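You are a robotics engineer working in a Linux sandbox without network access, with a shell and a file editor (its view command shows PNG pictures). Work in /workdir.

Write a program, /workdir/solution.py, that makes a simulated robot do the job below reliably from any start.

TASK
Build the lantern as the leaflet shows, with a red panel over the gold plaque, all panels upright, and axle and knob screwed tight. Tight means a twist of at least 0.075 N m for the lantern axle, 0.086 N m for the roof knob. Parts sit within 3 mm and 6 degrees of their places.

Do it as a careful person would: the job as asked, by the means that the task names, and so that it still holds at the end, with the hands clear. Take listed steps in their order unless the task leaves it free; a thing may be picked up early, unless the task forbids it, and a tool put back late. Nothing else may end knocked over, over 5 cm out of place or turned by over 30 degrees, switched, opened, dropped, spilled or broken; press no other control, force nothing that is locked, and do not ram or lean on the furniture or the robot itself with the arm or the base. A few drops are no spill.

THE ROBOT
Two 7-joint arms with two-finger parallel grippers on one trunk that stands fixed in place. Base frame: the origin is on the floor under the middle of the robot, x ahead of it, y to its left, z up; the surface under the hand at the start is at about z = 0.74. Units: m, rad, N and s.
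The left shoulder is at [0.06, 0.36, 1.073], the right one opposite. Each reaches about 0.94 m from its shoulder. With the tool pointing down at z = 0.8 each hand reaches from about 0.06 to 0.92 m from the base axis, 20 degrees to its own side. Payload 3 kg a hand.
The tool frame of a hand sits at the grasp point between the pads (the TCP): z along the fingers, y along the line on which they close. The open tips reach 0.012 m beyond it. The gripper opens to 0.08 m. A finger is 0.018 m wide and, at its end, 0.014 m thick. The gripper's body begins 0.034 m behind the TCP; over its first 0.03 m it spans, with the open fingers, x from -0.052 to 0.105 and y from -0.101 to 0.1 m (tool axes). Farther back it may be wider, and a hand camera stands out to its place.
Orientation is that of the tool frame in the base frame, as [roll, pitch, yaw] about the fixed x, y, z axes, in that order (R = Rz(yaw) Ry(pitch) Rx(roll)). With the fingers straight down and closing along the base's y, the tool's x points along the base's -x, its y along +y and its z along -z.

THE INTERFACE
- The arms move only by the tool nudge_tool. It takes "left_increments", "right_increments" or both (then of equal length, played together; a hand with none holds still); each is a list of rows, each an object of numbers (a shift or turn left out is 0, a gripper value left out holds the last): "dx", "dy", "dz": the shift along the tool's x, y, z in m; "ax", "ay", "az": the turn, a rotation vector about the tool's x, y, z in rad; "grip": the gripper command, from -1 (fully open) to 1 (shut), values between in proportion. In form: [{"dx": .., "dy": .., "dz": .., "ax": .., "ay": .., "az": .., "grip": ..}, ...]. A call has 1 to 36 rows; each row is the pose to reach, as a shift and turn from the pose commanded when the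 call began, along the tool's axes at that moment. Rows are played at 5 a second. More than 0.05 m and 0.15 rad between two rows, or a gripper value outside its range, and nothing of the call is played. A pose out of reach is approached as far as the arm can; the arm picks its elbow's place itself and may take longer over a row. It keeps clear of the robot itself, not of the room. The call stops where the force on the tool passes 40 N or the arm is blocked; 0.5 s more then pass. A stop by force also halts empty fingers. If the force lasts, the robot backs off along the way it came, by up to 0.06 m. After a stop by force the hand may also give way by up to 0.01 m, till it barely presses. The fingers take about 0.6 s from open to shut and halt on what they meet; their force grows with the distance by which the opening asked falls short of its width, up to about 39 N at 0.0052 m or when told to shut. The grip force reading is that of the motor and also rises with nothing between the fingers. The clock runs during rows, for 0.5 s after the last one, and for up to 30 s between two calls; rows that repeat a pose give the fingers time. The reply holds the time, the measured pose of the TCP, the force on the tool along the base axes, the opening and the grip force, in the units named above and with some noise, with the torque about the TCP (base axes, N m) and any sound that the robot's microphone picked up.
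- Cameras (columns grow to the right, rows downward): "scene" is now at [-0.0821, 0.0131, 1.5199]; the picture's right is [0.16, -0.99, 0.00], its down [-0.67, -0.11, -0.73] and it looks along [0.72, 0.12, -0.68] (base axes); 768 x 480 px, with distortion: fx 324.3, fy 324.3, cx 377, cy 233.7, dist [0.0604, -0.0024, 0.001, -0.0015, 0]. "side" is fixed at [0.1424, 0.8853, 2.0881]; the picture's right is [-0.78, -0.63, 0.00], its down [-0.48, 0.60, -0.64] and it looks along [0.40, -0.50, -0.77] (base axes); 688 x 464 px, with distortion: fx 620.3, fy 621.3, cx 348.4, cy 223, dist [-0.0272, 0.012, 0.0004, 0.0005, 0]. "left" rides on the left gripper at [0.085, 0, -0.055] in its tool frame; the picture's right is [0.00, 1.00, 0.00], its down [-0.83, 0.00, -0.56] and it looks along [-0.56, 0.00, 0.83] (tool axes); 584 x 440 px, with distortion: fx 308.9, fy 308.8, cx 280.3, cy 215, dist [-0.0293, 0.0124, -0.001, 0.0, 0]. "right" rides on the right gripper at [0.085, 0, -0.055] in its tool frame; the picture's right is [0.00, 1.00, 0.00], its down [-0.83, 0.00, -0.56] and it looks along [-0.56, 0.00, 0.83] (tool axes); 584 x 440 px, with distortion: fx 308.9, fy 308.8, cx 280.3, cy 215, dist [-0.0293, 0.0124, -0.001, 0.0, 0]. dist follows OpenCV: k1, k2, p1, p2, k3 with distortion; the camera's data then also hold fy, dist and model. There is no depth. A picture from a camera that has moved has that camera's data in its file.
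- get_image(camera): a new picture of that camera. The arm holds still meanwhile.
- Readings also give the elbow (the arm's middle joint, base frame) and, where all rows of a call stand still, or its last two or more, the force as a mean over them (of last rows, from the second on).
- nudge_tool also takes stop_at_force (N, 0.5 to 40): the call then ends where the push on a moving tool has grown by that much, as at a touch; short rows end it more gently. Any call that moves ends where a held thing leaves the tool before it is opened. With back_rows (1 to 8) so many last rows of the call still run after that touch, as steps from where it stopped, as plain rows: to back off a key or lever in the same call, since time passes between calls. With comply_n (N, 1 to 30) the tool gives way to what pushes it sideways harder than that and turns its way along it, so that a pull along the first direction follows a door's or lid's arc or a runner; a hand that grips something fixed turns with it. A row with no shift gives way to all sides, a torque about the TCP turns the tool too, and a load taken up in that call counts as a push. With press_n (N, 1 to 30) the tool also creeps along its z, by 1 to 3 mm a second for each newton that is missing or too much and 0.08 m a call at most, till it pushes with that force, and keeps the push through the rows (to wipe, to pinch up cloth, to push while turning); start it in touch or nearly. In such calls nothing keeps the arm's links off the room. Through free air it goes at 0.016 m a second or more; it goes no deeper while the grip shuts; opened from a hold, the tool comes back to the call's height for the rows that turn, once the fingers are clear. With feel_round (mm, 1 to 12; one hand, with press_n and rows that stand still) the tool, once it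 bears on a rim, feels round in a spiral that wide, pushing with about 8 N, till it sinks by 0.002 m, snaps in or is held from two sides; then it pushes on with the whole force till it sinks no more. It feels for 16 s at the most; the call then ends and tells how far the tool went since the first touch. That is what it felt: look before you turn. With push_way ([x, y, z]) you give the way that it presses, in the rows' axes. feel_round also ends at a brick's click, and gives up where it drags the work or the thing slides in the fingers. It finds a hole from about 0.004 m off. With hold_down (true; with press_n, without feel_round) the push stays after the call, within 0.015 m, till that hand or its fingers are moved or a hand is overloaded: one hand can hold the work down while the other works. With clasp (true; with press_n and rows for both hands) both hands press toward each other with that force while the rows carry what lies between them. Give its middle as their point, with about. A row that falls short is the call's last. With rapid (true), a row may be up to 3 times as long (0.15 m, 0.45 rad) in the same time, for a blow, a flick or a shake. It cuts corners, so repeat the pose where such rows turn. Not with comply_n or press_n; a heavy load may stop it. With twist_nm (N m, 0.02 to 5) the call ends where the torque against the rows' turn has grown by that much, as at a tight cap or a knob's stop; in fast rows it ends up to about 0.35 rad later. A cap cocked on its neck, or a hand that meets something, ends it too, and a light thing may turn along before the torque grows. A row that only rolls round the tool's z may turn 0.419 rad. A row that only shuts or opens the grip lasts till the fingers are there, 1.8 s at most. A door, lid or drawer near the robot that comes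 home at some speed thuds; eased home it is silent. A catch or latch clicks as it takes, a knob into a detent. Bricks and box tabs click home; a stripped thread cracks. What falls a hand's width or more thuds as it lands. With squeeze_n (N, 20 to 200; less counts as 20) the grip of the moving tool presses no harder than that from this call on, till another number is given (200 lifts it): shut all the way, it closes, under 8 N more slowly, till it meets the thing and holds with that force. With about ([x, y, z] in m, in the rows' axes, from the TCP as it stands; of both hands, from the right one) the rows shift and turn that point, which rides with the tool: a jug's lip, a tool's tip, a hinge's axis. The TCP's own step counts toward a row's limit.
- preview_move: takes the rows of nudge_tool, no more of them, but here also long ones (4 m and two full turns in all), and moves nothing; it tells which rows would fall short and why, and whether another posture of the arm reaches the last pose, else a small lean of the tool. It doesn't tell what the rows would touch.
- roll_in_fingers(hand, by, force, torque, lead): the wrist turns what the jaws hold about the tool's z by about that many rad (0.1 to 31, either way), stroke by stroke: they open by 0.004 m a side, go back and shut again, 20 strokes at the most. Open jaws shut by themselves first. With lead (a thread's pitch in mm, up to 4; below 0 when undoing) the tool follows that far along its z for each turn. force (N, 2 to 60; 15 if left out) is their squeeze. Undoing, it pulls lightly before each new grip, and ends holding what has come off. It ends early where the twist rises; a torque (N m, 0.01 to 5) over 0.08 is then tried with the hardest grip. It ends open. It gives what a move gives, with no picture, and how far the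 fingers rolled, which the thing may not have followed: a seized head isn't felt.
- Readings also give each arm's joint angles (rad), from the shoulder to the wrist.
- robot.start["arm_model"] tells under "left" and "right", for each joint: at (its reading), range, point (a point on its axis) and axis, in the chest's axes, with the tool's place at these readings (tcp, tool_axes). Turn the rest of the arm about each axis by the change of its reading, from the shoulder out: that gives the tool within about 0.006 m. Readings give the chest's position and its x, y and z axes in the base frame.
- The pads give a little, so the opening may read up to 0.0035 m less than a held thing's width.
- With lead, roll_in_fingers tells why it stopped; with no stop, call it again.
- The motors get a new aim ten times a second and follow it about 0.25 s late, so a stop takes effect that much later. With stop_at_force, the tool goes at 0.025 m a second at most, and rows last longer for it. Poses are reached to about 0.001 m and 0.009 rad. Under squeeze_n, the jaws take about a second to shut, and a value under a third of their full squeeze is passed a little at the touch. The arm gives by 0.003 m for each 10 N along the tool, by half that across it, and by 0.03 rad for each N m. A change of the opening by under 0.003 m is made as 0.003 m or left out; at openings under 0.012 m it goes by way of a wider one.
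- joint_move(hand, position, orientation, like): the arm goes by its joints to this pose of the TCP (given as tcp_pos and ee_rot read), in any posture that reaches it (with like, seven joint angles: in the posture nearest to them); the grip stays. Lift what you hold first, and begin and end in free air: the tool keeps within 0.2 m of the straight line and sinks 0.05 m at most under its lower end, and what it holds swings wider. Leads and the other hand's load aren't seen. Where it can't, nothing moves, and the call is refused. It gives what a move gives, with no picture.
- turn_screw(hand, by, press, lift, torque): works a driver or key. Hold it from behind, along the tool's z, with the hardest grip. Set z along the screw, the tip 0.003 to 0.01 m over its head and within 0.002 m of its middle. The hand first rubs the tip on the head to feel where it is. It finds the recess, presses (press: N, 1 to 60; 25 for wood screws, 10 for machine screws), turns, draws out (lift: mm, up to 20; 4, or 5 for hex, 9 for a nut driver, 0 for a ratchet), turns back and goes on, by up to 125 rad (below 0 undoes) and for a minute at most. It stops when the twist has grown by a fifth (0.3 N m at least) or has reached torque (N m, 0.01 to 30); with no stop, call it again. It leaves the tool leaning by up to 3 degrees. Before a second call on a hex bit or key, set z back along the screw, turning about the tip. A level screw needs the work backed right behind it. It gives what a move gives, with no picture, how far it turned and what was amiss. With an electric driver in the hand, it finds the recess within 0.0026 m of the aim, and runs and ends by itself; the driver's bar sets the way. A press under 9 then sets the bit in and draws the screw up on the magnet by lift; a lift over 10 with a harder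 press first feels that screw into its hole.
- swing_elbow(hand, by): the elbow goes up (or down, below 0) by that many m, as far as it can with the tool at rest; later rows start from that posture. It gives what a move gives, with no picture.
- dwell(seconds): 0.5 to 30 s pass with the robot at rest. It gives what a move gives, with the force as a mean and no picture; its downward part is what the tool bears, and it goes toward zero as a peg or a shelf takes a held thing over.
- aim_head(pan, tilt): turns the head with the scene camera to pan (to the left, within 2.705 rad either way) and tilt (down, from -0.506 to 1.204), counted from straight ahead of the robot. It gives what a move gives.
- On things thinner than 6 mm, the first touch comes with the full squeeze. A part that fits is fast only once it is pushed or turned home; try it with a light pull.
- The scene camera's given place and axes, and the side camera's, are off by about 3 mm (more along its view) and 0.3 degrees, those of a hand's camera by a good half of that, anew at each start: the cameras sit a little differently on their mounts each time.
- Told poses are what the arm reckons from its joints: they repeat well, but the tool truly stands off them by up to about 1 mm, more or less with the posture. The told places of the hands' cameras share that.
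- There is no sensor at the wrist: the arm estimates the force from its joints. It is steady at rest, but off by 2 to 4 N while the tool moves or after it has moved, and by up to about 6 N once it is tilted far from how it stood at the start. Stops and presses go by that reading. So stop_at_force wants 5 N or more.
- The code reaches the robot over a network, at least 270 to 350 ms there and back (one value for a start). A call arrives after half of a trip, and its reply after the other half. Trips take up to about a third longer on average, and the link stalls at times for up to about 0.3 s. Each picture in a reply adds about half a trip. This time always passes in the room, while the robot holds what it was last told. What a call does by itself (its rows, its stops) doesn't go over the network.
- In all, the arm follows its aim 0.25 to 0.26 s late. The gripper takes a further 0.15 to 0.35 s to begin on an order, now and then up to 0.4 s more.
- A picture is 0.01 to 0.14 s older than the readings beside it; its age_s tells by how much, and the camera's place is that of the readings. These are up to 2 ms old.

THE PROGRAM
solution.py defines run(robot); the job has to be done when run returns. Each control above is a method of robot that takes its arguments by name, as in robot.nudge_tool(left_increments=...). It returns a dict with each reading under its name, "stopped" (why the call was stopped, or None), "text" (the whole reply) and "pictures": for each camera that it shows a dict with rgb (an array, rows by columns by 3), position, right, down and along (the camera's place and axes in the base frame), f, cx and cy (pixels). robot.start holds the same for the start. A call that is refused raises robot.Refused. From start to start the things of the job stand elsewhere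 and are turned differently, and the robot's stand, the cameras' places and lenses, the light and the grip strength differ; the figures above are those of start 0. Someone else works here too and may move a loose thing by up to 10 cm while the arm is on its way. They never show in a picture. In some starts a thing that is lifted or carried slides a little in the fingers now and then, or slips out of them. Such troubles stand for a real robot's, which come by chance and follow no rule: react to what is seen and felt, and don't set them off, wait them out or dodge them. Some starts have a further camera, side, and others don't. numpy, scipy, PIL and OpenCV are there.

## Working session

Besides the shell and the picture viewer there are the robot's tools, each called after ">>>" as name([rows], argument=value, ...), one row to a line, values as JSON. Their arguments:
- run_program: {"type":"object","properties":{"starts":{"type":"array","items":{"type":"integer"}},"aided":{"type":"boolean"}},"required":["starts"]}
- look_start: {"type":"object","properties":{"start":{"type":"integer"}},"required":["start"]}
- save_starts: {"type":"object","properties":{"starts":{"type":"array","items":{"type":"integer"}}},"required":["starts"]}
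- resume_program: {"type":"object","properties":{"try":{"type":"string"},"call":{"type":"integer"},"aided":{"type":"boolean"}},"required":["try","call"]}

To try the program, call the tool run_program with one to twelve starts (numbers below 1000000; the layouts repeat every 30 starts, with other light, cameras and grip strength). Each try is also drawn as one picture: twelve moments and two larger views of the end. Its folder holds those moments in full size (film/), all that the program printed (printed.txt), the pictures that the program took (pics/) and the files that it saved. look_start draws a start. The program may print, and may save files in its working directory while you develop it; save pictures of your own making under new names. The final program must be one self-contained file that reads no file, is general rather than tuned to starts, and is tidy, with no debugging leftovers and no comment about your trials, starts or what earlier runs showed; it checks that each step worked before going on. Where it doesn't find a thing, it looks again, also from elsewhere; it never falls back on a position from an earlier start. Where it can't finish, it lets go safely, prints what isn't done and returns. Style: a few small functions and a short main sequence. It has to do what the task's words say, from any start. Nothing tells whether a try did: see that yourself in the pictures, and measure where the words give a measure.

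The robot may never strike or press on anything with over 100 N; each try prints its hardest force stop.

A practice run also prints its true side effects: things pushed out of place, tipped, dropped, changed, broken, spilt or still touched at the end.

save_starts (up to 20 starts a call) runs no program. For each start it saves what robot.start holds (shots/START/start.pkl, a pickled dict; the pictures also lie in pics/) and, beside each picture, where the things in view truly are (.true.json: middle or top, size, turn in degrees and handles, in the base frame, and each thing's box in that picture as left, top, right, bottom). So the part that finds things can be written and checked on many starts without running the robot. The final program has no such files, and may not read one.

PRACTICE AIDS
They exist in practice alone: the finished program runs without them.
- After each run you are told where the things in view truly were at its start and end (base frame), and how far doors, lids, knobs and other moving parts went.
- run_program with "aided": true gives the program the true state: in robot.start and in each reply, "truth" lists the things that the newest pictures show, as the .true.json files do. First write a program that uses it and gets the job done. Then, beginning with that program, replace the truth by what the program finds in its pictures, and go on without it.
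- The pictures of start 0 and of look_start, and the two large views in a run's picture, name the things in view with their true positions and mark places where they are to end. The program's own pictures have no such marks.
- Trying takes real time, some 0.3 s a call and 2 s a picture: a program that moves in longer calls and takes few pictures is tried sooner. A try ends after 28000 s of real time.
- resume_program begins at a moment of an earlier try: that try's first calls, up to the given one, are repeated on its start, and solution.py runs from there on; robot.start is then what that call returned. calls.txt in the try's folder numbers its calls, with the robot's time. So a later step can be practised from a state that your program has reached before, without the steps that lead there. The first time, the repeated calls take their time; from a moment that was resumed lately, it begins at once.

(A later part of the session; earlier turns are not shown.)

>>> run_program(starts=[60,61,62,63,65,66,68,69], aided=true)

```text
start 60: the program ran to its end; ended at 257 s after 114 calls; force stops 0; side effects: none; picture: runs/025_start60/film.png
truly, at the start (base frame, m): lantern base middle [0.862, 0.076, 0.759], turned -101.0 degrees; ring lamp middle [0.609, 0.21, 0.75], turned -122.0 degrees; carp drum middle [0.669, 0.007, 0.775], turned 178.0 degrees; grooved post middle [0.662, 0.505, 0.817], turned 0.0 degrees; grooved post middle [0.662, 0.43, 0.817], turned 0.0 degrees; grooved post middle [0.662, 0.355, 0.817], turned 0.0 degrees; grooved post middle [0.728, 0.505, 0.817], turned 0.0 degrees; grooved post middle [0.728, 0.43, 0.817], turned 0.0 degrees; grooved post middle [0.728, 0.355, 0.817], turned 0.0 degrees; red silk panel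 middle [0.67, -0.136, 0.809], turned -101.0 degrees; yellow silk panel middle [0.65, -0.244, 0.809], turned -101.0 degrees; red silk panel middle [0.721, -0.146, 0.809], turned -101.0 degrees; yellow silk panel middle [0.701, -0.254, 0.809], turned -101.0 degrees; red silk panel middle [0.772, -0.155, 0.809], turned -101.0 degrees; yellow silk panel middle [0.747, -0.263, 0.809], turned -101.0 degrees; lantern roof middle [0.949, 0.404, 0.767], turned 79.0 degrees
truly, at the end (base frame, m): lantern base middle [0.862, 0.076, 0.759], turned -101.0 degrees; ring lamp middle [0.744, 0.17, 0.75], turned -137.0 degrees; carp drum middle [0.669, 0.007, 0.775], turned 178.0 degrees; grooved post middle [0.665, 0.461, 0.817], turned 14.0 degrees; grooved post middle [0.668, 0.386, 0.819], turned 14.0 degrees; grooved post middle [0.7, 0.316, 0.817], turned 14.0 degrees; grooved post middle [0.728, 0.477, 0.817], turned 14.0 degrees; grooved post middle [0.844, 0.335, 0.763], turned -35.0 degrees; grooved post middle [0.764, 0.331, 0.817], turned 14.0 degrees; red silk panel middle [0.67, -0.136, 0.809], turned -101.0 degrees; yellow silk panel middle [0.649, -0.244, 0.809], turned -101.0 degrees; red silk panel middle [0.721, -0.146, 0.809], turned -101.0 degrees; yellow silk panel middle [0.693, -0.252, 0.809], turned -101.0 degrees; red silk panel middle [0.772, -0.156, 0.809], turned -101.0 degrees; yellow silk panel middle [0.746, -0.263, 0.809], turned -101.0 degrees; lantern roof middle [0.949, 0.405, 0.767], turned 79.0 degrees
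post 4 0.58 [('grooved post', [0.79, 0.285, 0.809], 0)]
post trouble the left hand doesn't reach [0.76 0.28 0.94]
red trouble no hand gets at the red panel 0
yellow panel 1 0.15 [('yellow silk panel', [0.693, -0.252, 0.809], 6)]
axle 0.04 [('grooved post', [0.658, 0.483, 0.817], 0), ('grooved post', [0.661, 0.408, 0.817], 0), ('grooved post', [0.663, 0.334, 0.817], 0), ('grooved post', [0.724, 0.486, 0.817], 0), ('grooved post', [0.729, 0.336, 0.817], 0)]
post 1 0.11 [('grooved post', [0.646, 0.408, 0.819], 14)]
lamp 0.6 [('ring lamp', [0.744, 0.17, 0.75], 0), ('grooved post', [0.665, 0.461, 0.817], 0), ('grooved post', [0.668, 0.386, 0.819], 14), ('grooved post', [0.7, 0.316, 0.817], 0), ('grooved post', [0.728, 0.477, 0.817], 0), ('grooved post', [0.844, 0.335, 0.763], 79), ('grooved post', [0.764, 0.331, 0.817], 0)]
end at call 114 time 256.3

start 61: the program ran to its end; ended at 235 s after 108 calls; force stops 0; side effects: none; picture: runs/025_start61/film.png
truly, at the start (base frame, m): lantern base middle [0.689, -0.036, 0.759], turned -175.0 degrees; ring lamp middle [0.511, -0.324, 0.75], turned -168.0 degrees; carp drum middle [0.513, -0.026, 0.775], turned 61.0 degrees; grooved post middle [0.545, 0.336, 0.817], turned 6.0 degrees; grooved post middle [0.553, 0.261, 0.817], turned 6.0 degrees; grooved post middle [0.56, 0.187, 0.817], turned 6.0 degrees; grooved post middle [0.611, 0.343, 0.817], turned 6.0 degrees; grooved post middle [0.618, 0.268, 0.817], turned 6.0 degrees; grooved post middle [0.626, 0.194, 0.817], turned 6.0 degrees; red silk panel middle [0.631, -0.336, 0.809], turned -80.0 degrees; yellow silk panel middle [0.651, -0.444, 0.809], turned -80.0 degrees; red silk panel middle [0.682, -0.327, 0.809], turned -80.0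 degrees; yellow silk panel middle [0.702, -0.435, 0.809], turned -80.0 degrees; red silk panel middle [0.733, -0.317, 0.809], turned -80.0 degrees; yellow silk panel middle [0.748, -0.426, 0.809], turned -80.0 degrees; lantern roof middle [0.903, 0.244, 0.767], turned 155.0 degrees
truly, at the end (base frame, m): lantern base middle [0.689, -0.036, 0.759], turned -175.0 degrees; ring lamp middle [0.511, -0.324, 0.75], turned -168.0 degrees; carp drum middle [0.511, -0.054, 0.767], turned -119.0 degrees; grooved post middle [0.541, 0.296, 0.817], turned 5.0 degrees; grooved post middle [0.547, 0.221, 0.817], turned 5.0 degrees; grooved post middle [0.554, 0.146, 0.817], turned 5.0 degrees; grooved post middle [0.606, 0.301, 0.817], turned 5.0 degrees; grooved post middle [0.613, 0.227, 0.817], turned 5.0 degrees; grooved post middle [0.615, -0.066, 0.776], turned -36.0 degrees; red silk panel middle [0.633, -0.335, 0.809], turned -80.0 degrees; yellow silk panel middle [0.559, -0.444, 0.742], turned -70.0 degrees; red silk panel middle [0.682, -0.327, 0.809], turned -80.0 degrees; yellow silk panel middle [0.703, -0.435, 0.809], turned -80.0 degrees; red silk panel middle [0.734, -0.318, 0.809], turned -80.0 degrees; yellow silk panel middle [0.747, -0.428, 0.809], turned -80.0 degrees; lantern roof middle [0.903, 0.244, 0.767], turned 155.0 degrees
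post 3 0.9 [('grooved post', [0.615, -0.066, 0.776], 90)]
red panel 0 0.03 []
yellow panel 0 0.16 [('yellow silk panel', [0.559, -0.444, 0.742], 90)]
axle 0.46 [('grooved post', [0.541, 0.296, 0.817], 0), ('grooved post', [0.547, 0.221, 0.817], 0), ('grooved post', [0.554, 0.146, 0.817], 0), ('grooved post', [0.606, 0.301, 0.817], 0), ('grooved post', [0.613, 0.227, 0.817], 0)]
post 0 0.06 []
drum 1.0 [('carp drum', [0.511, -0.054, 0.767], 90)]
end at call 108 time 234.2

start 62: the program ran to its end; ended at 239 s after 105 calls; force stops 0; side effects: none; picture: runs/025_start62/film.png
truly, at the start (base frame, m): lantern base middle [0.738, -0.052, 0.759], turned -96.0 degrees; ring lamp middle [0.513, -0.254, 0.75], turned 161.0 degrees; carp drum middle [0.577, -0.139, 0.775], turned 175.0 degrees; grooved post middle [0.533, 0.356, 0.817], turned -4.0 degrees; grooved post middle [0.527, 0.282, 0.817], turned -4.0 degrees; grooved post middle [0.521, 0.207, 0.817], turned -4.0 degrees; grooved post middle [0.598, 0.351, 0.817], turned -4.0 degrees; grooved post middle [0.593, 0.276, 0.817], turned -4.0 degrees; grooved post middle [0.587, 0.202, 0.817], turned -4.0 degrees; red silk panel middle [0.587, -0.318, 0.809], turned -86.0 degrees; yellow silk panel middle [0.594, -0.428, 0.809], turned -86.0 degrees; red silk panel middle [0.639, -0.314, 0.809], turned -86.0 degrees; yellow silk panel middle [0.646, -0.424, 0.809], turned -86.0 degrees; red silk panel middle [0.691, -0.311, 0.809], turned -86.0 degrees; yellow silk panel middle [0.693, -0.421, 0.809], turned -86.0 degrees; lantern roof middle [0.871, 0.229, 0.767], turned -100.0 degrees
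truly, at the end (base frame, m): lantern base middle [0.738, -0.052, 0.759], turned -96.0 degrees; ring lamp middle [0.513, -0.254, 0.75], turned 161.0 degrees; carp drum middle [0.576, -0.14, 0.775], turned 173.0 degrees; grooved post middle [0.532, 0.356, 0.817], turned -4.0 degrees; grooved post middle [0.527, 0.282, 0.817], turned -4.0 degrees; grooved post middle [0.542, 0.091, 0.767], turned 6.0 degrees; grooved post middle [0.598, 0.351, 0.817], turned -4.0 degrees; grooved post middle [0.662, 0.081, 0.809], turned -44.0 degrees; grooved post middle [0.587, 0.202, 0.817], turned -4.0 degrees; red silk panel middle [0.59, -0.318, 0.809], turned -86.0 degrees; yellow silk panel middle [0.595, -0.428, 0.809], turned -86.0 degrees; red silk panel middle [0.639, -0.314, 0.809], turned -86.0 degrees; yellow silk panel middle [0.646, -0.424, 0.809], turned -86.0 degrees; red silk panel middle [0.691, -0.311, 0.809], turned -86.0 degrees; yellow silk panel middle [0.701, -0.421, 0.809], turned -86.0 degrees; lantern roof middle [0.871, 0.229, 0.767], turned -100.0 degrees
post 4 0.67 [('grooved post', [0.662, 0.081, 0.809], 0)]
red panel 0 0.04 []
yellow panel 2 0.06 [('yellow silk panel', [0.701, -0.421, 0.809], 6)]
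axle 0.72 []
post 0 0.14 [('grooved post', [0.542, 0.091, 0.767], 104)]
drum 0.08 []
end at call 105 time 233.0

start 63: the program ran to its end; ended at 222 s after 105 calls; force stops 0; side effects: none; picture: runs/025_start63/film.png
truly, at the start (base frame, m): lantern base middle [0.763, 0.045, 0.759], turned -82.0 degrees; ring lamp middle [0.52, 0.074, 0.75], turned 161.0 degrees; carp drum middle [0.545, -0.133, 0.775], turned 34.0 degrees; grooved post middle [0.515, 0.476, 0.817], turned 4.0 degrees; grooved post middle [0.52, 0.401, 0.817], turned 4.0 degrees; grooved post middle [0.524, 0.326, 0.817], turned 4.0 degrees; grooved post middle [0.581, 0.48, 0.817], turned 4.0 degrees; grooved post middle [0.586, 0.405, 0.817], turned 4.0 degrees; grooved post middle [0.59, 0.33, 0.817], turned 4.0 degrees; red silk panel middle [0.678, -0.164, 0.809], turned -88.0 degrees; yellow silk panel middle [0.681, -0.274, 0.809], turned -88.0 degrees; red silk panel middle [0.73, -0.162, 0.809], turned -88.0 degrees; yellow silk panel middle [0.733, -0.272, 0.809], turned -88.0 degrees; red silk panel middle [0.782, -0.161, 0.809], turned -88.0 degrees; yellow silk panel middle [0.78, -0.271, 0.809], turned -88.0 degrees; lantern roof middle [0.795, 0.408, 0.767], turned 118.0 degrees
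truly, at the end (base frame, m): lantern base middle [0.763, 0.045, 0.759], turned -82.0 degrees; ring lamp middle [0.519, 0.073, 0.75], turned 160.0 degrees; carp drum middle [0.545, -0.133, 0.775], turned 34.0 degrees; grooved post middle [0.515, 0.476, 0.817], turned 4.0 degrees; grooved post middle [0.52, 0.401, 0.817], turned 4.0 degrees; grooved post middle [0.694, 0.332, 0.752], turned -166.0 degrees; grooved post middle [0.581, 0.48, 0.817], turned 4.0 degrees; grooved post middle [0.562, 0.117, 0.752], turned -104.0 degrees; grooved post middle [0.59, 0.33, 0.817], turned 4.0 degrees; red silk panel middle [0.595, -0.144, 0.778], turned -40.0 degrees; yellow silk panel middle [0.681, -0.274, 0.809], turned -88.0 degrees; red silk panel middle [0.73, -0.162, 0.809], turned -88.0 degrees; yellow silk panel middle [0.615, -0.314, 0.778], turned 160.0 degrees; red silk panel middle [0.782, -0.161, 0.809], turned -88.0 degrees; yellow silk panel middle [0.78, -0.271, 0.809], turned -88.0 degrees; lantern roof middle [0.795, 0.408, 0.767], turned 118.0 degrees
post 0 0.41 [('grooved post', [0.665, 0.336, 0.752], 90)]
red panel 0 0.65 [('red silk panel', [0.595, -0.144, 0.778], 90)]
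yellow panel 1 0.46 [('yellow silk panel', [0.615, -0.314, 0.778], 90)]
axle 0.33 []
post 4 0.77 [('grooved post', [0.694, 0.332, 0.752], 90), ('grooved post', [0.566, 0.141, 0.752], 90)]
lamp trouble the fingers met something on their way to the lamp
end at call 105 time 220.8

start 65: the program ran to its end; ended at 229 s after 107 calls; force stops 0; side effects: none; picture: runs/025_start65/film.png
truly, at the start (base frame, m): lantern base middle [0.75, 0.134, 0.759], turned -85.0 degrees; ring lamp middle [0.772, -0.116, 0.75], turned 67.0 degrees; carp drum middle [0.585, 0.071, 0.775], turned 154.0 degrees; grooved post middle [0.583, 0.55, 0.817], turned -4.0 degrees; grooved post middle [0.578, 0.475, 0.817], turned -4.0 degrees; grooved post middle [0.573, 0.4, 0.817], turned -4.0 degrees; grooved post middle [0.649, 0.545, 0.817], turned -4.0 degrees; grooved post middle [0.644, 0.47, 0.817], turned -4.0 degrees; grooved post middle [0.639, 0.395, 0.817], turned -4.0 degrees; red silk panel middle [0.567, -0.055, 0.809], turned -85.0 degrees; yellow silk panel middle [0.577, -0.165, 0.809], turned -85.0 degrees; red silk panel middle [0.619, -0.051, 0.809], turned -85.0 degrees; yellow silk panel middle [0.629, -0.16, 0.809], turned -85.0 degrees; red silk panel middle [0.671, -0.046, 0.809], turned -85.0 degrees; yellow silk panel middle [0.675, -0.156, 0.809], turned -85.0 degrees; lantern roof middle [0.855, 0.448, 0.767], turned -132.0 degrees
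truly, at the end (base frame, m): lantern base middle [0.75, 0.134, 0.759], turned -85.0 degrees; ring lamp middle [0.772, -0.116, 0.75], turned 67.0 degrees; carp drum middle [0.533, 0.098, 0.772], turned -166.0 degrees; grooved post middle [0.583, 0.55, 0.817], turned -4.0 degrees; grooved post middle [0.578, 0.475, 0.817], turned -4.0 degrees; grooved post middle [0.573, 0.4, 0.817], turned -4.0 degrees; grooved post middle [0.649, 0.545, 0.817], turned -4.0 degrees; grooved post middle [0.747, 0.29, 0.752], turned -34.0 degrees; grooved post middle [0.639, 0.396, 0.817], turned -4.0 degrees; red silk panel middle [0.641, 0.028, 0.763], turned -101.0 degrees; yellow silk panel middle [0.545, 0.164, 0.742], turned 9.0 degrees; red silk panel middle [0.622, -0.055, 0.809], turned -85.0 degrees; yellow silk panel middle [0.628, -0.16, 0.809], turned -85.0 degrees; red silk panel middle [0.671, -0.051, 0.809], turned -85.0 degrees; yellow silk panel middle [0.674, -0.157, 0.809], turned -85.0 degrees; lantern roof middle [0.855, 0.448, 0.767], turned -132.0 degrees
post 3 0.04 []
red panel 0 0.43 [('carp drum', [0.583, 0.079, 0.775], 0), ('red silk panel', [0.649, 0.021, 0.769], 76)]
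yellow panel 0 0.61 [('yellow silk panel', [0.545, 0.164, 0.742], 90)]
axle 0.27 []
post 4 0.25 [('grooved post', [0.747, 0.29, 0.752], 90)]
drum 0.28 [('carp drum', [0.533, 0.098, 0.772], 83), ('red silk panel', [0.641, 0.028, 0.763], 77)]
end at call 107 time 228.6

start 66: the program ran to its end; ended at 116 s after 60 calls; force stops 0; side effects: lantern panel1 on the floor; picture: runs/025_start66/film.png
truly, at the start (base frame, m): lantern base middle [0.834, -0.072, 0.759], turned -176.0 degrees; ring lamp middle [0.579, -0.009, 0.75], turned 54.0 degrees; carp drum middle [0.666, -0.035, 0.775], turned 6.0 degrees; grooved post middle [0.577, 0.372, 0.817], turned 11.0 degrees; grooved post middle [0.592, 0.298, 0.817], turned 11.0 degrees; grooved post middle [0.606, 0.224, 0.817], turned 11.0 degrees; grooved post middle [0.642, 0.384, 0.817], turned 11.0 degrees; grooved post middle [0.656, 0.31, 0.817], turned 11.0 degrees; grooved post middle [0.671, 0.237, 0.817], turned 11.0 degrees; red silk panel middle [0.732, -0.247, 0.809], turned -106.0 degrees; yellow silk panel middle [0.701, -0.353, 0.809], turned -106.0 degrees; red silk panel middle [0.782, -0.262, 0.809], turned -106.0 degrees; yellow silk panel middle [0.751, -0.367, 0.809], turned -106.0 degrees; red silk panel middle [0.832, -0.277, 0.809], turned -106.0 degrees; yellow silk panel middle [0.796, -0.381, 0.809], turned -106.0 degrees; lantern roof middle [0.875, 0.207, 0.767], turned -84.0 degrees
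truly, at the end (base frame, m): lantern base middle [0.834, -0.072, 0.759], turned -176.0 degrees; ring lamp middle [0.579, -0.009, 0.75], turned 54.0 degrees; carp drum middle [0.666, -0.035, 0.775], turned 6.0 degrees; grooved post middle [0.579, 0.354, 0.817], turned 13.0 degrees; grooved post middle [0.596, 0.281, 0.817], turned 13.0 degrees; grooved post middle [0.713, 0.016, 0.752], turned 16.0 degrees; grooved post middle [0.644, 0.369, 0.817], turned 13.0 degrees; grooved post middle [0.66, 0.296, 0.817], turned 13.0 degrees; grooved post middle [0.677, 0.223, 0.817], turned 13.0 degrees; red silk panel middle [0.201, -0.338, 0.038], turned -85.0 degrees; yellow silk panel middle [0.703, -0.354, 0.809], turned -106.0 degrees; red silk panel middle [0.783, -0.262, 0.809], turned -106.0 degrees; yellow silk panel middle [0.753, -0.368, 0.809], turned -106.0 degrees; red silk panel middle [0.833, -0.277, 0.809], turned -106.0 degrees; yellow silk panel middle [0.796, -0.381, 0.809], turned -106.0 degrees; lantern roof middle [0.875, 0.207, 0.767], turned -84.0 degrees
post 0 0.5 [('grooved post', [0.579, 0.354, 0.817], 0), ('grooved post', [0.596, 0.281, 0.817], 0), ('grooved post', [0.713, 0.016, 0.752], 90), ('grooved post', [0.644, 0.369, 0.817], 0), ('grooved post', [0.66, 0.296, 0.817], 0), ('grooved post', [0.677, 0.223, 0.817], 0)]
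red panel 0 0.66 [('red silk panel', [0.201, -0.338, 0.038], 90)]
red trouble the right hand doesn't reach [ 0.22 -0.36  0.88]
yellow trouble the right hand doesn't reach [ 0.8  -0.38  0.92]
axle trouble the right hand doesn't reach [ 0.42 -0.5   1.12]
post trouble no hand gets at the post 5
lamp trouble the right hand doesn't reach [ 0.58 -0.01  0.81]
end at call 60 time 115.7

start 68: the program ran to its end; ended at 258 s after 112 calls; force stops 0; side effects: none; picture: runs/025_start68/film.png
truly, at the start (base frame, m): lantern base middle [0.851, -0.081, 0.759], turned 90.0 degrees; ring lamp middle [0.665, -0.077, 0.75], turned -93.0 degrees; carp drum middle [0.581, -0.074, 0.775], turned 33.0 degrees; grooved post middle [0.613, 0.372, 0.817], turned -3.0 degrees; grooved post middle [0.609, 0.297, 0.817], turned -3.0 degrees; grooved post middle [0.606, 0.222, 0.817], turned -3.0 degrees; grooved post middle [0.679, 0.368, 0.817], turned -3.0 degrees; grooved post middle [0.675, 0.294, 0.817], turned -3.0 degrees; grooved post middle [0.672, 0.219, 0.817], turned -3.0 degrees; red silk panel middle [0.609, -0.323, 0.809], turned -57.0 degrees; yellow silk panel middle [0.668, -0.416, 0.809], turned -57.0 degrees; red silk panel middle [0.652, -0.295, 0.809], turned -57.0 degrees; yellow silk panel middle [0.712, -0.388, 0.809], turned -57.0 degrees; red silk panel middle [0.696, -0.267, 0.809], turned -57.0 degrees; yellow silk panel middle [0.752, -0.362, 0.809], turned -57.0 degrees; lantern roof middle [0.848, 0.338, 0.767], turned -8.0 degrees
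truly, at the end (base frame, m): lantern base middle [0.851, -0.081, 0.759], turned 90.0 degrees; ring lamp middle [0.665, -0.078, 0.75], turned -93.0 degrees; carp drum middle [0.728, -0.203, 0.767], turned 138.0 degrees; grooved post middle [0.613, 0.372, 0.817], turned -3.0 degrees; grooved post middle [0.676, 0.016, 0.757], turned -155.0 degrees; grooved post middle [0.606, 0.222, 0.817], turned -3.0 degrees; grooved post middle [0.679, 0.368, 0.817], turned -3.0 degrees; grooved post middle [0.675, 0.294, 0.817], turned -3.0 degrees; grooved post middle [0.575, 0.017, 0.752], turned 20.0 degrees; red silk panel middle [0.69, -0.014, 0.742], turned 78.0 degrees; yellow silk panel middle [0.668, -0.416, 0.809], turned -57.0 degrees; red silk panel middle [0.652, -0.295, 0.809], turned -57.0 degrees; yellow silk panel middle [0.831, -0.441, 0.742], turned -147.0 degrees; red silk panel middle [0.695, -0.267, 0.809], turned -57.0 degrees; yellow silk panel middle [0.751, -0.362, 0.809], turned -57.0 degrees; lantern roof middle [0.848, 0.338, 0.767], turned -8.0 degrees
post 3 0.37 [('grooved post', [0.583, 0.02, 0.752], 90)]
red panel 0 0.83 [('red silk panel', [0.687, -0.03, 0.754], 90)]
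yellow panel 1 0.18 [('yellow silk panel', [0.831, -0.441, 0.742], 90)]
axle 0.53 []
post 1 0.79 [('grooved post', [0.66, -0.008, 0.766], 75), ('red silk panel', [0.689, -0.02, 0.753], 90)]
drum 0.43 [('carp drum', [0.728, -0.203, 0.767], 90), ('grooved post', [0.676, 0.016, 0.757], 90), ('red silk panel', [0.69, -0.014, 0.742], 90)]
end at call 112 time 257.4

start 69: the program ran to its end; ended at 297 s after 134 calls; force stops 0; side effects: none; picture: runs/025_start69/film.png
truly, at the start (base frame, m): lantern base middle [0.766, -0.077, 0.759], turned 169.0 degrees; ring lamp middle [0.562, -0.071, 0.75], turned 18.0 degrees; carp drum middle [0.562, -0.22, 0.775], turned -144.0 degrees; grooved post middle [0.506, 0.294, 0.817], turned 3.0 degrees; grooved post middle [0.511, 0.219, 0.817], turned 3.0 degrees; grooved post middle [0.515, 0.145, 0.817], turned 3.0 degrees; grooved post middle [0.572, 0.298, 0.817], turned 3.0 degrees; grooved post middle [0.577, 0.223, 0.817], turned 3.0 degrees; grooved post middle [0.581, 0.149, 0.817], turned 3.0 degrees; red silk panel middle [0.643, -0.318, 0.809], turned -86.0 degrees; yellow silk panel middle [0.652, -0.427, 0.809], turned -86.0 degrees; red silk panel middle [0.695, -0.314, 0.809], turned -86.0 degrees; yellow silk panel middle [0.704, -0.423, 0.809], turned -86.0 degrees; red silk panel middle [0.747, -0.31, 0.809], turned -86.0 degrees; yellow silk panel middle [0.75, -0.42, 0.809], turned -86.0 degrees; lantern roof middle [0.831, 0.268, 0.767], turned -148.0 degrees
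truly, at the end (base frame, m): lantern base middle [0.766, -0.077, 0.759], turned 169.0 degrees; ring lamp middle [0.563, -0.066, 0.75], turned 17.0 degrees; carp drum middle [0.562, -0.22, 0.775], turned -144.0 degrees; grooved post middle [0.506, 0.238, 0.817], turned 13.0 degrees; grooved post middle [0.523, 0.165, 0.817], turned 13.0 degrees; grooved post middle [0.57, 0.128, 0.774], turned 10.0 degrees; grooved post middle [0.57, 0.253, 0.817], turned 13.0 degrees; grooved post middle [0.588, 0.18, 0.817], turned 13.0 degrees; grooved post middle [0.642, -0.035, 0.76], turned 12.0 degrees; red silk panel middle [0.634, -0.321, 0.809], turned -83.0 degrees; yellow silk panel middle [0.653, -0.43, 0.809], turned -83.0 degrees; red silk panel middle [0.682, -0.247, 0.76], turned -177.0 degrees; yellow silk panel middle [0.705, -0.423, 0.809], turned -83.0 degrees; red silk panel middle [0.748, -0.307, 0.809], turned -83.0 degrees; yellow silk panel middle [0.761, -0.416, 0.809], turned -83.0 degrees; lantern roof middle [0.831, 0.268, 0.767], turned -148.0 degrees
post 3 0.44 [('grooved post', [0.617, 0.003, 0.76], 97)]
red panel 1 0.61 [('red silk panel', [0.634, -0.321, 0.809], 6), ('red silk panel', [0.682, -0.247, 0.76], 73)]
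yellow panel 2 0.2 [('yellow silk panel', [0.761, -0.416, 0.809], 6)]
axle 0.09 [('grooved post', [0.507, 0.285, 0.817], 0), ('grooved post', [0.515, 0.211, 0.817], 0), ('grooved post', [0.522, 0.136, 0.817], 0)]
post 0 0.58 [('grooved post', [0.506, 0.238, 0.817], 0), ('grooved post', [0.523, 0.165, 0.817], 0), ('grooved post', [0.57, 0.128, 0.774], 90), ('grooved post', [0.57, 0.253, 0.817], 0), ('grooved post', [0.588, 0.18, 0.817], 0), ('grooved post', [0.642, -0.035, 0.76], 97)]
lamp 0.09 []
end at call 134 time 288.2
```

```bash
cd /workdir && wc -l src/*.py && cat src/a_head.py src/c_view.py src/d_models.py
```

```text
   96 src/a_head.py
   96 src/c_view.py
  144 src/d_models.py
   90 src/e_search.py
  135 src/f_hand.py
  161 src/g_scene.py
  154 src/h_look.py
  139 src/i_handle.py
  190 src/j_steps.py
   55 src/k_main.py
   69 src/z_dev.py
 1329 total
"""Builds the stall lantern: axle, lamp, drum, posts, red and yellow panels, roof, knob."""
import copy
from functools import partial

import cv2
import numpy as np
from scipy.spatial.transform import Rotation

X, Y, Z = np.eye(3)
PI = np.pi


class Trouble(Exception):
    """A step can't be finished."""


class OutOfReach(Trouble):
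    """No hand gets at a thing."""


def turn(vector):
    return Rotation.from_rotvec(vector).as_matrix()


def rotvec(matrix):
    return Rotation.from_matrix(matrix).as_rotvec()


def heading(angle):
    angle = np.asarray(angle, float)
    return np.stack([np.cos(angle), np.sin(angle), 0 * angle], -1)


def bearing(vector):
    return np.arctan2(vector[1], vector[0])


def wrap(angle, period=2 * PI):
    return (angle + period / 2) % period - period / 2


def norm(vector):
    return np.linalg.norm(vector, axis=-1)


def unit(vector):
    return vector / np.maximum(norm(vector), 1e-9)[..., None]


def at(point, z):
    return np.array([point[0], point[1], z])


class Pose:
    """A place p and axes R."""

    def __init__(self, p, R=np.eye(3)):
        self.p, self.R = np.array(p, float), R

    def __matmul__(self, other):
        if isinstance(other, Pose):
            return Pose(self @ other.p, self.R @ other.R)
        return np.asarray(other) @ self.R.T + self.p

    def inverse(self):
        return Pose(-self.p @ self.R, self.R.T)

    def shifted(self, vector):
        return Pose(self.p + vector, self.R)

    @property
    def yaw(self):
        return bearing(self.R[:, 0])


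def standing(point, yaw=0.0):
    return Pose(point, turn(yaw * Z))


def down(yaw, lean=0.0):
    """Axes of a tool that points down; at yaw 0 its camera is on the robot's side, and lean raises the camera."""
    return turn(yaw * Z) @ turn((PI + lean) * Y)


def between(first, last, part):
    return Pose(first.p + part * (last.p - first.p), first.R @ turn(part * rotvec(first.R.T @ last.R)))


TABLE = 0.74
SIXTHS = np.arange(6) * PI / 3
ROUND = np.arange(24) * PI / 12
SOCKET = 0.0853  # from the middle of the base
LEAD = 0.0015  # of both threads
AXLE_TOP = 0.2095  # over the table, as are all heights on the lantern


# ---------------------------------------------------------------- pictures

class View:
    """A picture with its camera; colours are logarithms, so shade is an offset."""

    def __init__(self, picture, shift=(0, 0, 0)):
        self.camera = Pose(picture["position"], np.array([picture[k] for k in ("right", "down", "along")]).T)
        self.camera = self.camera @ Pose(shift)
        self.focal = np.array([picture["f"], picture.get("fy", picture["f"])])
        self.centre = np.array([picture["cx"], picture["cy"]])
        self.dist = picture.get("dist", np.zeros(5))
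        self.colour = np.log(cv2.GaussianBlur(picture["rgb"].astype(np.float32), (0, 0), 0.7) + 12)
        self.free = np.ones(self.colour.shape[:2], np.float32)

    def project(self, points):
        local = self.camera.inverse() @ points
        xy = np.clip(local[..., :2] / np.maximum(local[..., 2:], 1e-3), -1.6, 1.6)
        x, y, r2 = xy[..., 0], xy[..., 1], (xy ** 2).sum(-1)
        k1, k2, p1, p2, k3 = self.dist
        xy = xy * (1 + r2 * (k1 + r2 * (k2 + r2 * k3)))[..., None]
        xy += np.stack([2 * p1 * x * y + p2 * (r2 + 2 * x * x), p1 * (r2 + 2 * y * y) + 2 * p2 * x * y], -1)
        return xy * self.focal + self.centre

    def without(self, *bodies):
        """The same view, less what these convex bodies cover."""
        other = copy.copy(self)
        other.free = self.free.copy()
        for points in bodies:
            cv2.fillConvexPoly(other.free, cv2.convexHull(self.project(points).round().astype(np.int32)), 0)
        return other


def sample(image, pixels):
    pixels = pixels.astype(np.float32)
    return cv2.remap(image, pixels[..., 0], pixels[..., 1], cv2.INTER_LINEAR)


def find_edges(view, points, tangents, contrast, reach):
    """For points on a model's edges: the normal in the picture, the edge's offset along it, its strength.

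    contrast weighs the three colours so that they rise toward the right of the tangent; zeros take any edge.
    """
    pixels = view.project(points)
    along = unit(view.project(points + 1e-4 * tangents) - pixels)
    normal = along[:, ::-1] * [-1, 1]
    steps = np.arange(-reach - 1.5, reach + 1.6, 0.5)
    line = pixels[:, None] + steps[:, None] * normal[:, None]
    profile = sum(sample(view.colour, line + side * along[:, None]) for side in (-1, 0, 1)) / 3
    rise = (profile[:, 4:] - profile[:, :-4]) / 2
    rise = np.where(contrast.any(1)[:, None], np.einsum("nsc,nc->ns", rise, contrast), norm(rise) / 1.7)
    peak = (rise[:, 1:-1] >= rise[:, :-2]) & (rise[:, 1:-1] >= rise[:, 2:])
    merit = peak * np.sqrt(rise[:, 1:-1].clip(0)) * np.exp(-0.5 * (steps[3:-3] / reach) ** 2)
    best, rows = merit.argmax(1) + 1, np.arange(len(points))
    before, top, after = (rise[rows, best + k] for k in (-1, 0, 1))
    between = np.clip(0.25 * (before - after) / np.minimum(before - 2 * top + after, -1e-6), -0.5, 0.5)
    seen = sample(view.free, line[:, [0, len(steps) // 2, -1]]).min(1) > 0.99
    return normal, steps[2:-2][best] + between, np.clip(top / 0.06 - 0.3, 0, 1) * (merit.max(1) > 0) * seen, seen


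def fit(views, shape, pose, spread, frame=None, start=0, reaches=(12, 8, 5, 3, 2, 2)):
    """Moves a thing till its shape's edges lie on the pictures' edges; gives its pose and the share that do.

    spread is how far it may shift along and turn about the axes of frame.
    """
    frame, spread, value = frame or Pose(pose.p), np.array(spread, float), np.zeros(6) + start
    inner = frame.inverse() @ pose

    def moved(x):
        return frame @ Pose(x[:3] * spread[:3], turn(x[3:] * spread[3:])) @ inner

    for reach in reaches:
        now, near = moved(value), [moved(value + step) for step in np.eye(6) / 100]
        rows, hits, count = [], 0, 0
        for view in views:
            points, tangents, contrast = map(np.concatenate, zip(*shape(now.inverse() @ view.camera.p)))
            normal, gap, weight, seen = find_edges(view, now @ points, tangents @ now.R.T, contrast, reach)
            slopes = (view.project(np.array([other @ points for other in near])) - view.project(now @ points)) * 100
            rows.append(np.c_[(slopes * normal).sum(2).T, gap, weight])
            hits, count = hits + weight[abs(gap) < 1.2].sum(), count + seen.sum()
        rows = np.vstack(rows)
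        slopes, gap, weight, step = rows[:, :6], rows[:, 6], rows[:, 7], np.zeros(6)
        for scale in (0.6, 0.4, 0.25, 0.2):
            trust = weight / (1 + ((gap - slopes @ step) / (scale * reach)) ** 2) ** 2 / 2
            step = np.linalg.solve((slopes.T * trust) @ slopes + np.eye(6), (slopes.T * trust) @ gap - value)
        value = value + step
    return moved(value), hits / max(count, 0.4 * len(rows))


def best_fit(views, shape, pose, spread, frame=None):
    """The best of fits begun all over the spread."""
    starts = [np.zeros(6)] + [s * step for step, size in zip(np.eye(6), spread) for s in (1, -1) if size]
    tries = [fit(views, shape, pose, spread, frame, start) for start in starts]
    found, _ = max(tries, key=lambda result: result[1])
    return max(tries[0], fit(views, shape, found, spread, frame, reaches=(3, 2, 2)), key=lambda result: result[1])


# ---------------------------------------------------------------- shapes: the edges that a camera at eye sees

LIGHTER, BLUER, REDDER, ANY = np.ones(3) / 3, np.array([-0.6, 0, 0.6]), np.array([0.6, -0.6, 0]), np.zeros(3)
GOLDEN = np.array([0, 0.6, -0.6])


def edge(first, last, count, contrast=ANY):
    """Samples of a straight edge: points, tangents and contrast."""
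    first, last = np.array(first, float), np.array(last, float)
    points = first + ((np.arange(count) + 1) / (count + 1))[:, None] * (last - first)
    return points, np.tile(unit(last - first), (count, 1)), np.tile(contrast, (count, 1))


def arc(radius, z, count, contrast=ANY, first=0.0, last=2 * PI):
    """Samples of a level circle; seen from above, contrast rises outward."""
    angle = first + (np.arange(count) + 0.5) / count * (last - first)
    return radius * heading(angle) + z * Z, heading(angle + PI / 2), np.tile(contrast, (count, 1))


def ring(radius, z, sides=16, first=0.0):
    return radius * heading(first + np.arange(sides) * 2 * PI / sides) + z * Z


def outline(corners, count, contrast=ANY):
    return [edge(a, b, count, contrast) for a, b in zip(corners, np.roll(corners, -1, 0))]


def half_seen(eye, radius):
    return np.arccos(min(radius / norm(eye[:2]), 1))


def flanks(eye, radius, low, high, count, contrast=ANY):
    """The two outlines of an upright cylinder."""
    left, right = (radius * heading(bearing(eye) + s * half_seen(eye, radius)) for s in (-1, 1))
    return [edge(left + high * Z, left + low * Z, count, contrast), edge(right + low * Z, right + high * Z, count, contrast)]


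def near_rim(eye, radius, z, count, contrast=ANY):
    return arc(radius, z, count, contrast, bearing(eye) - half_seen(eye, radius), bearing(eye) + half_seen(eye, radius))


def far_rim(eye, radius, z, count, contrast=ANY):
    return arc(radius, z, count, contrast, bearing(eye) + half_seen(eye, radius), bearing(eye) - half_seen(eye, radius) + 2 * PI)


def silhouette(eye, points, spacing, contrast):
    """The outline of the convex body that these points span."""
    ahead = unit(points.mean(0) - eye)
    right = unit(np.cross(ahead, (0.3, 0.5, 0.8)))
    rays = points - eye
    flat = np.c_[rays @ right, rays @ np.cross(ahead, right)] / (rays @ ahead)[:, None]
    corners = points[cv2.convexHull(flat.astype(np.float32), clockwise=True, returnPoints=False)[:, 0]]
    return [edge(a, b, 1 + int(norm(b - a) / spacing), contrast) for a, b in zip(corners, np.roll(corners, -1, 0))]


def box(x, y, low, high):
    return np.array([(a * x, b * y, z) for z in (low, high) for a, b in ((1, 1), (-1, 1), (-1, -1), (1, -1))])


def base_shape(eye):
    sockets = [outline(ring(0.0102, 0.022, 3, a) + SOCKET * heading(a), 3, LIGHTER) for a in SIXTHS]
    return sum(sockets, outline(ring(0.1097, 0.022, 6), 12, BLUER))


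def axle_shape(eye):
    return flanks(eye, 0.00375, 0.045, 0.185, 30) + flanks(eye, 0.0068, 0, 0.04, 8) + [
        near_rim(eye, 0.0068, 0, 5), arc(0.0031, 0.1875, 10), near_rim(eye, 0.00375, 0.1698, 4)]


def lamp_shape(eye):
    return flanks(eye, 0.027, 0, 0.02, 5) + [near_rim(eye, 0.027, 0, 16), far_rim(eye, 0.027, 0.0203, 20),
                                             near_rim(eye, 0.027, 0.0203, 10), arc(0.0075, 0.0203, 12, LIGHTER)]


def drum_shape(eye):
    bands = [near_rim(eye, 0.0287, z, 14, s * GOLDEN) for z, s in ((0, -1), (0.005, 1), (0.0644, -1), (0.07, 1))]
    return bands + flanks(eye, 0.0287, 0.005, 0.064, 10) + [far_rim(eye, 0.0287, 0.07, 14)]


def post_shape(eye):
    parts = flanks(eye, 0.0116, 0.014, 0.13, 24, LIGHTER) + [near_rim(eye, 0.0116, 0.012, 8, LIGHTER)]
    for groove in SIXTHS[::2]:
        ends, inner = (groove + 0.45, groove + 1.644), 0.0054 * heading(groove + PI / 3) + 0.139 * Z
        parts += [arc(0.0108, 0.139, 5, ANY, *ends)] + [edge(inner, at(0.0108 * heading(a), 0.139), 3) for a in ends]
        for s in (1, -1):
            lip = 0.0116 * heading(groove + s * 0.244)
            if unit(eye[:2]) @ unit(lip[:2]) > 0.4:
                parts.append(edge(lip + 0.014 * Z, lip + 0.127 * Z, 12, s * LIGHTER))
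    return parts


def panel_shape(eye, contrast):
    corners = box(0.0375, 0.0025, 0, 0.123)
    ends = [edge(corners[4], corners[7], 4), edge(corners[5], corners[6], 4)]
    return silhouette(eye, corners, 0.004, contrast) + [ends[int(eye[0] < 0)]]


def panel_top_shape(eye):
    return [edge((-0.03, y, 0.123), (0.03, y, 0.123), 20) for y in (-0.0025, 0.0025)]


def roof_shape(eye):
    ribs = [edge(at(0.025 * heading(a), 0.033) + side, at(0.1 * heading(a), 0.0163) + side, 8, -s * REDDER)
            for a in SIXTHS for s in (1, -1) for side in [s * 0.0019 * heading(a + PI / 2)]]
    return ribs + outline(ring(0.1117, 0.0127, 6), 12, -REDDER) + [arc(0.0042, 0.055, 10, LIGHTER), arc(0.015, 0.055, 20)]


KNOB_BODY = np.vstack([ring(r, z, 24) for r, z in ((0.0122, 0), (0.0122, 0.0206), (0.0085, 0.0278), (0.0024, 0.033))])


def knob_shape(eye):
    return silhouette(eye, KNOB_BODY, 0.004, -GOLDEN)


def block_shape(eye):
    return outline(box(0.056, 0.1335, 0.02, 0.02)[:4], 20, BLUER)


def comb_shape(eye):
    return silhouette(eye, box(0.1, 0.069, 0, 0.008), 0.008, BLUER)


def tip_shape(eye, low):
    """The axle from this height up."""
    return flanks(eye, 0.00375, low, 0.185, 16) + [arc(0.0031, 0.1875, 10)]


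def group(*members):
    """One shape made of several, each given with its pose."""
    return lambda eye: [(pose @ points, tangents @ pose.R.T, contrast) for shape, pose in members
                        for points, tangents, contrast in shape(pose.inverse() @ eye)]


def pads_shape(eye):
    """The dark pads of the open fingers, in the tool frame."""
    parts = []
    for s in (1, -1):
        parts += [edge((0.0085, s * 0.0495, 0.0096), (0.0085, s * 0.0495, -0.0058), 16, -s * LIGHTER),
                  edge((0.0085, s * 0.0481, -0.0058), (-0.0081, s * 0.0481, -0.0058), 14, -s * LIGHTER),
                  edge((0.0085, s * 0.042, 0.0096), (0.0085, s * 0.0495, 0.0096), 8, -s * LIGHTER),
                  edge((-0.0081, s * 0.0481, -0.0058), (-0.0081, s * 0.042, -0.0058), 8, -s * LIGHTER)]
    return parts
```

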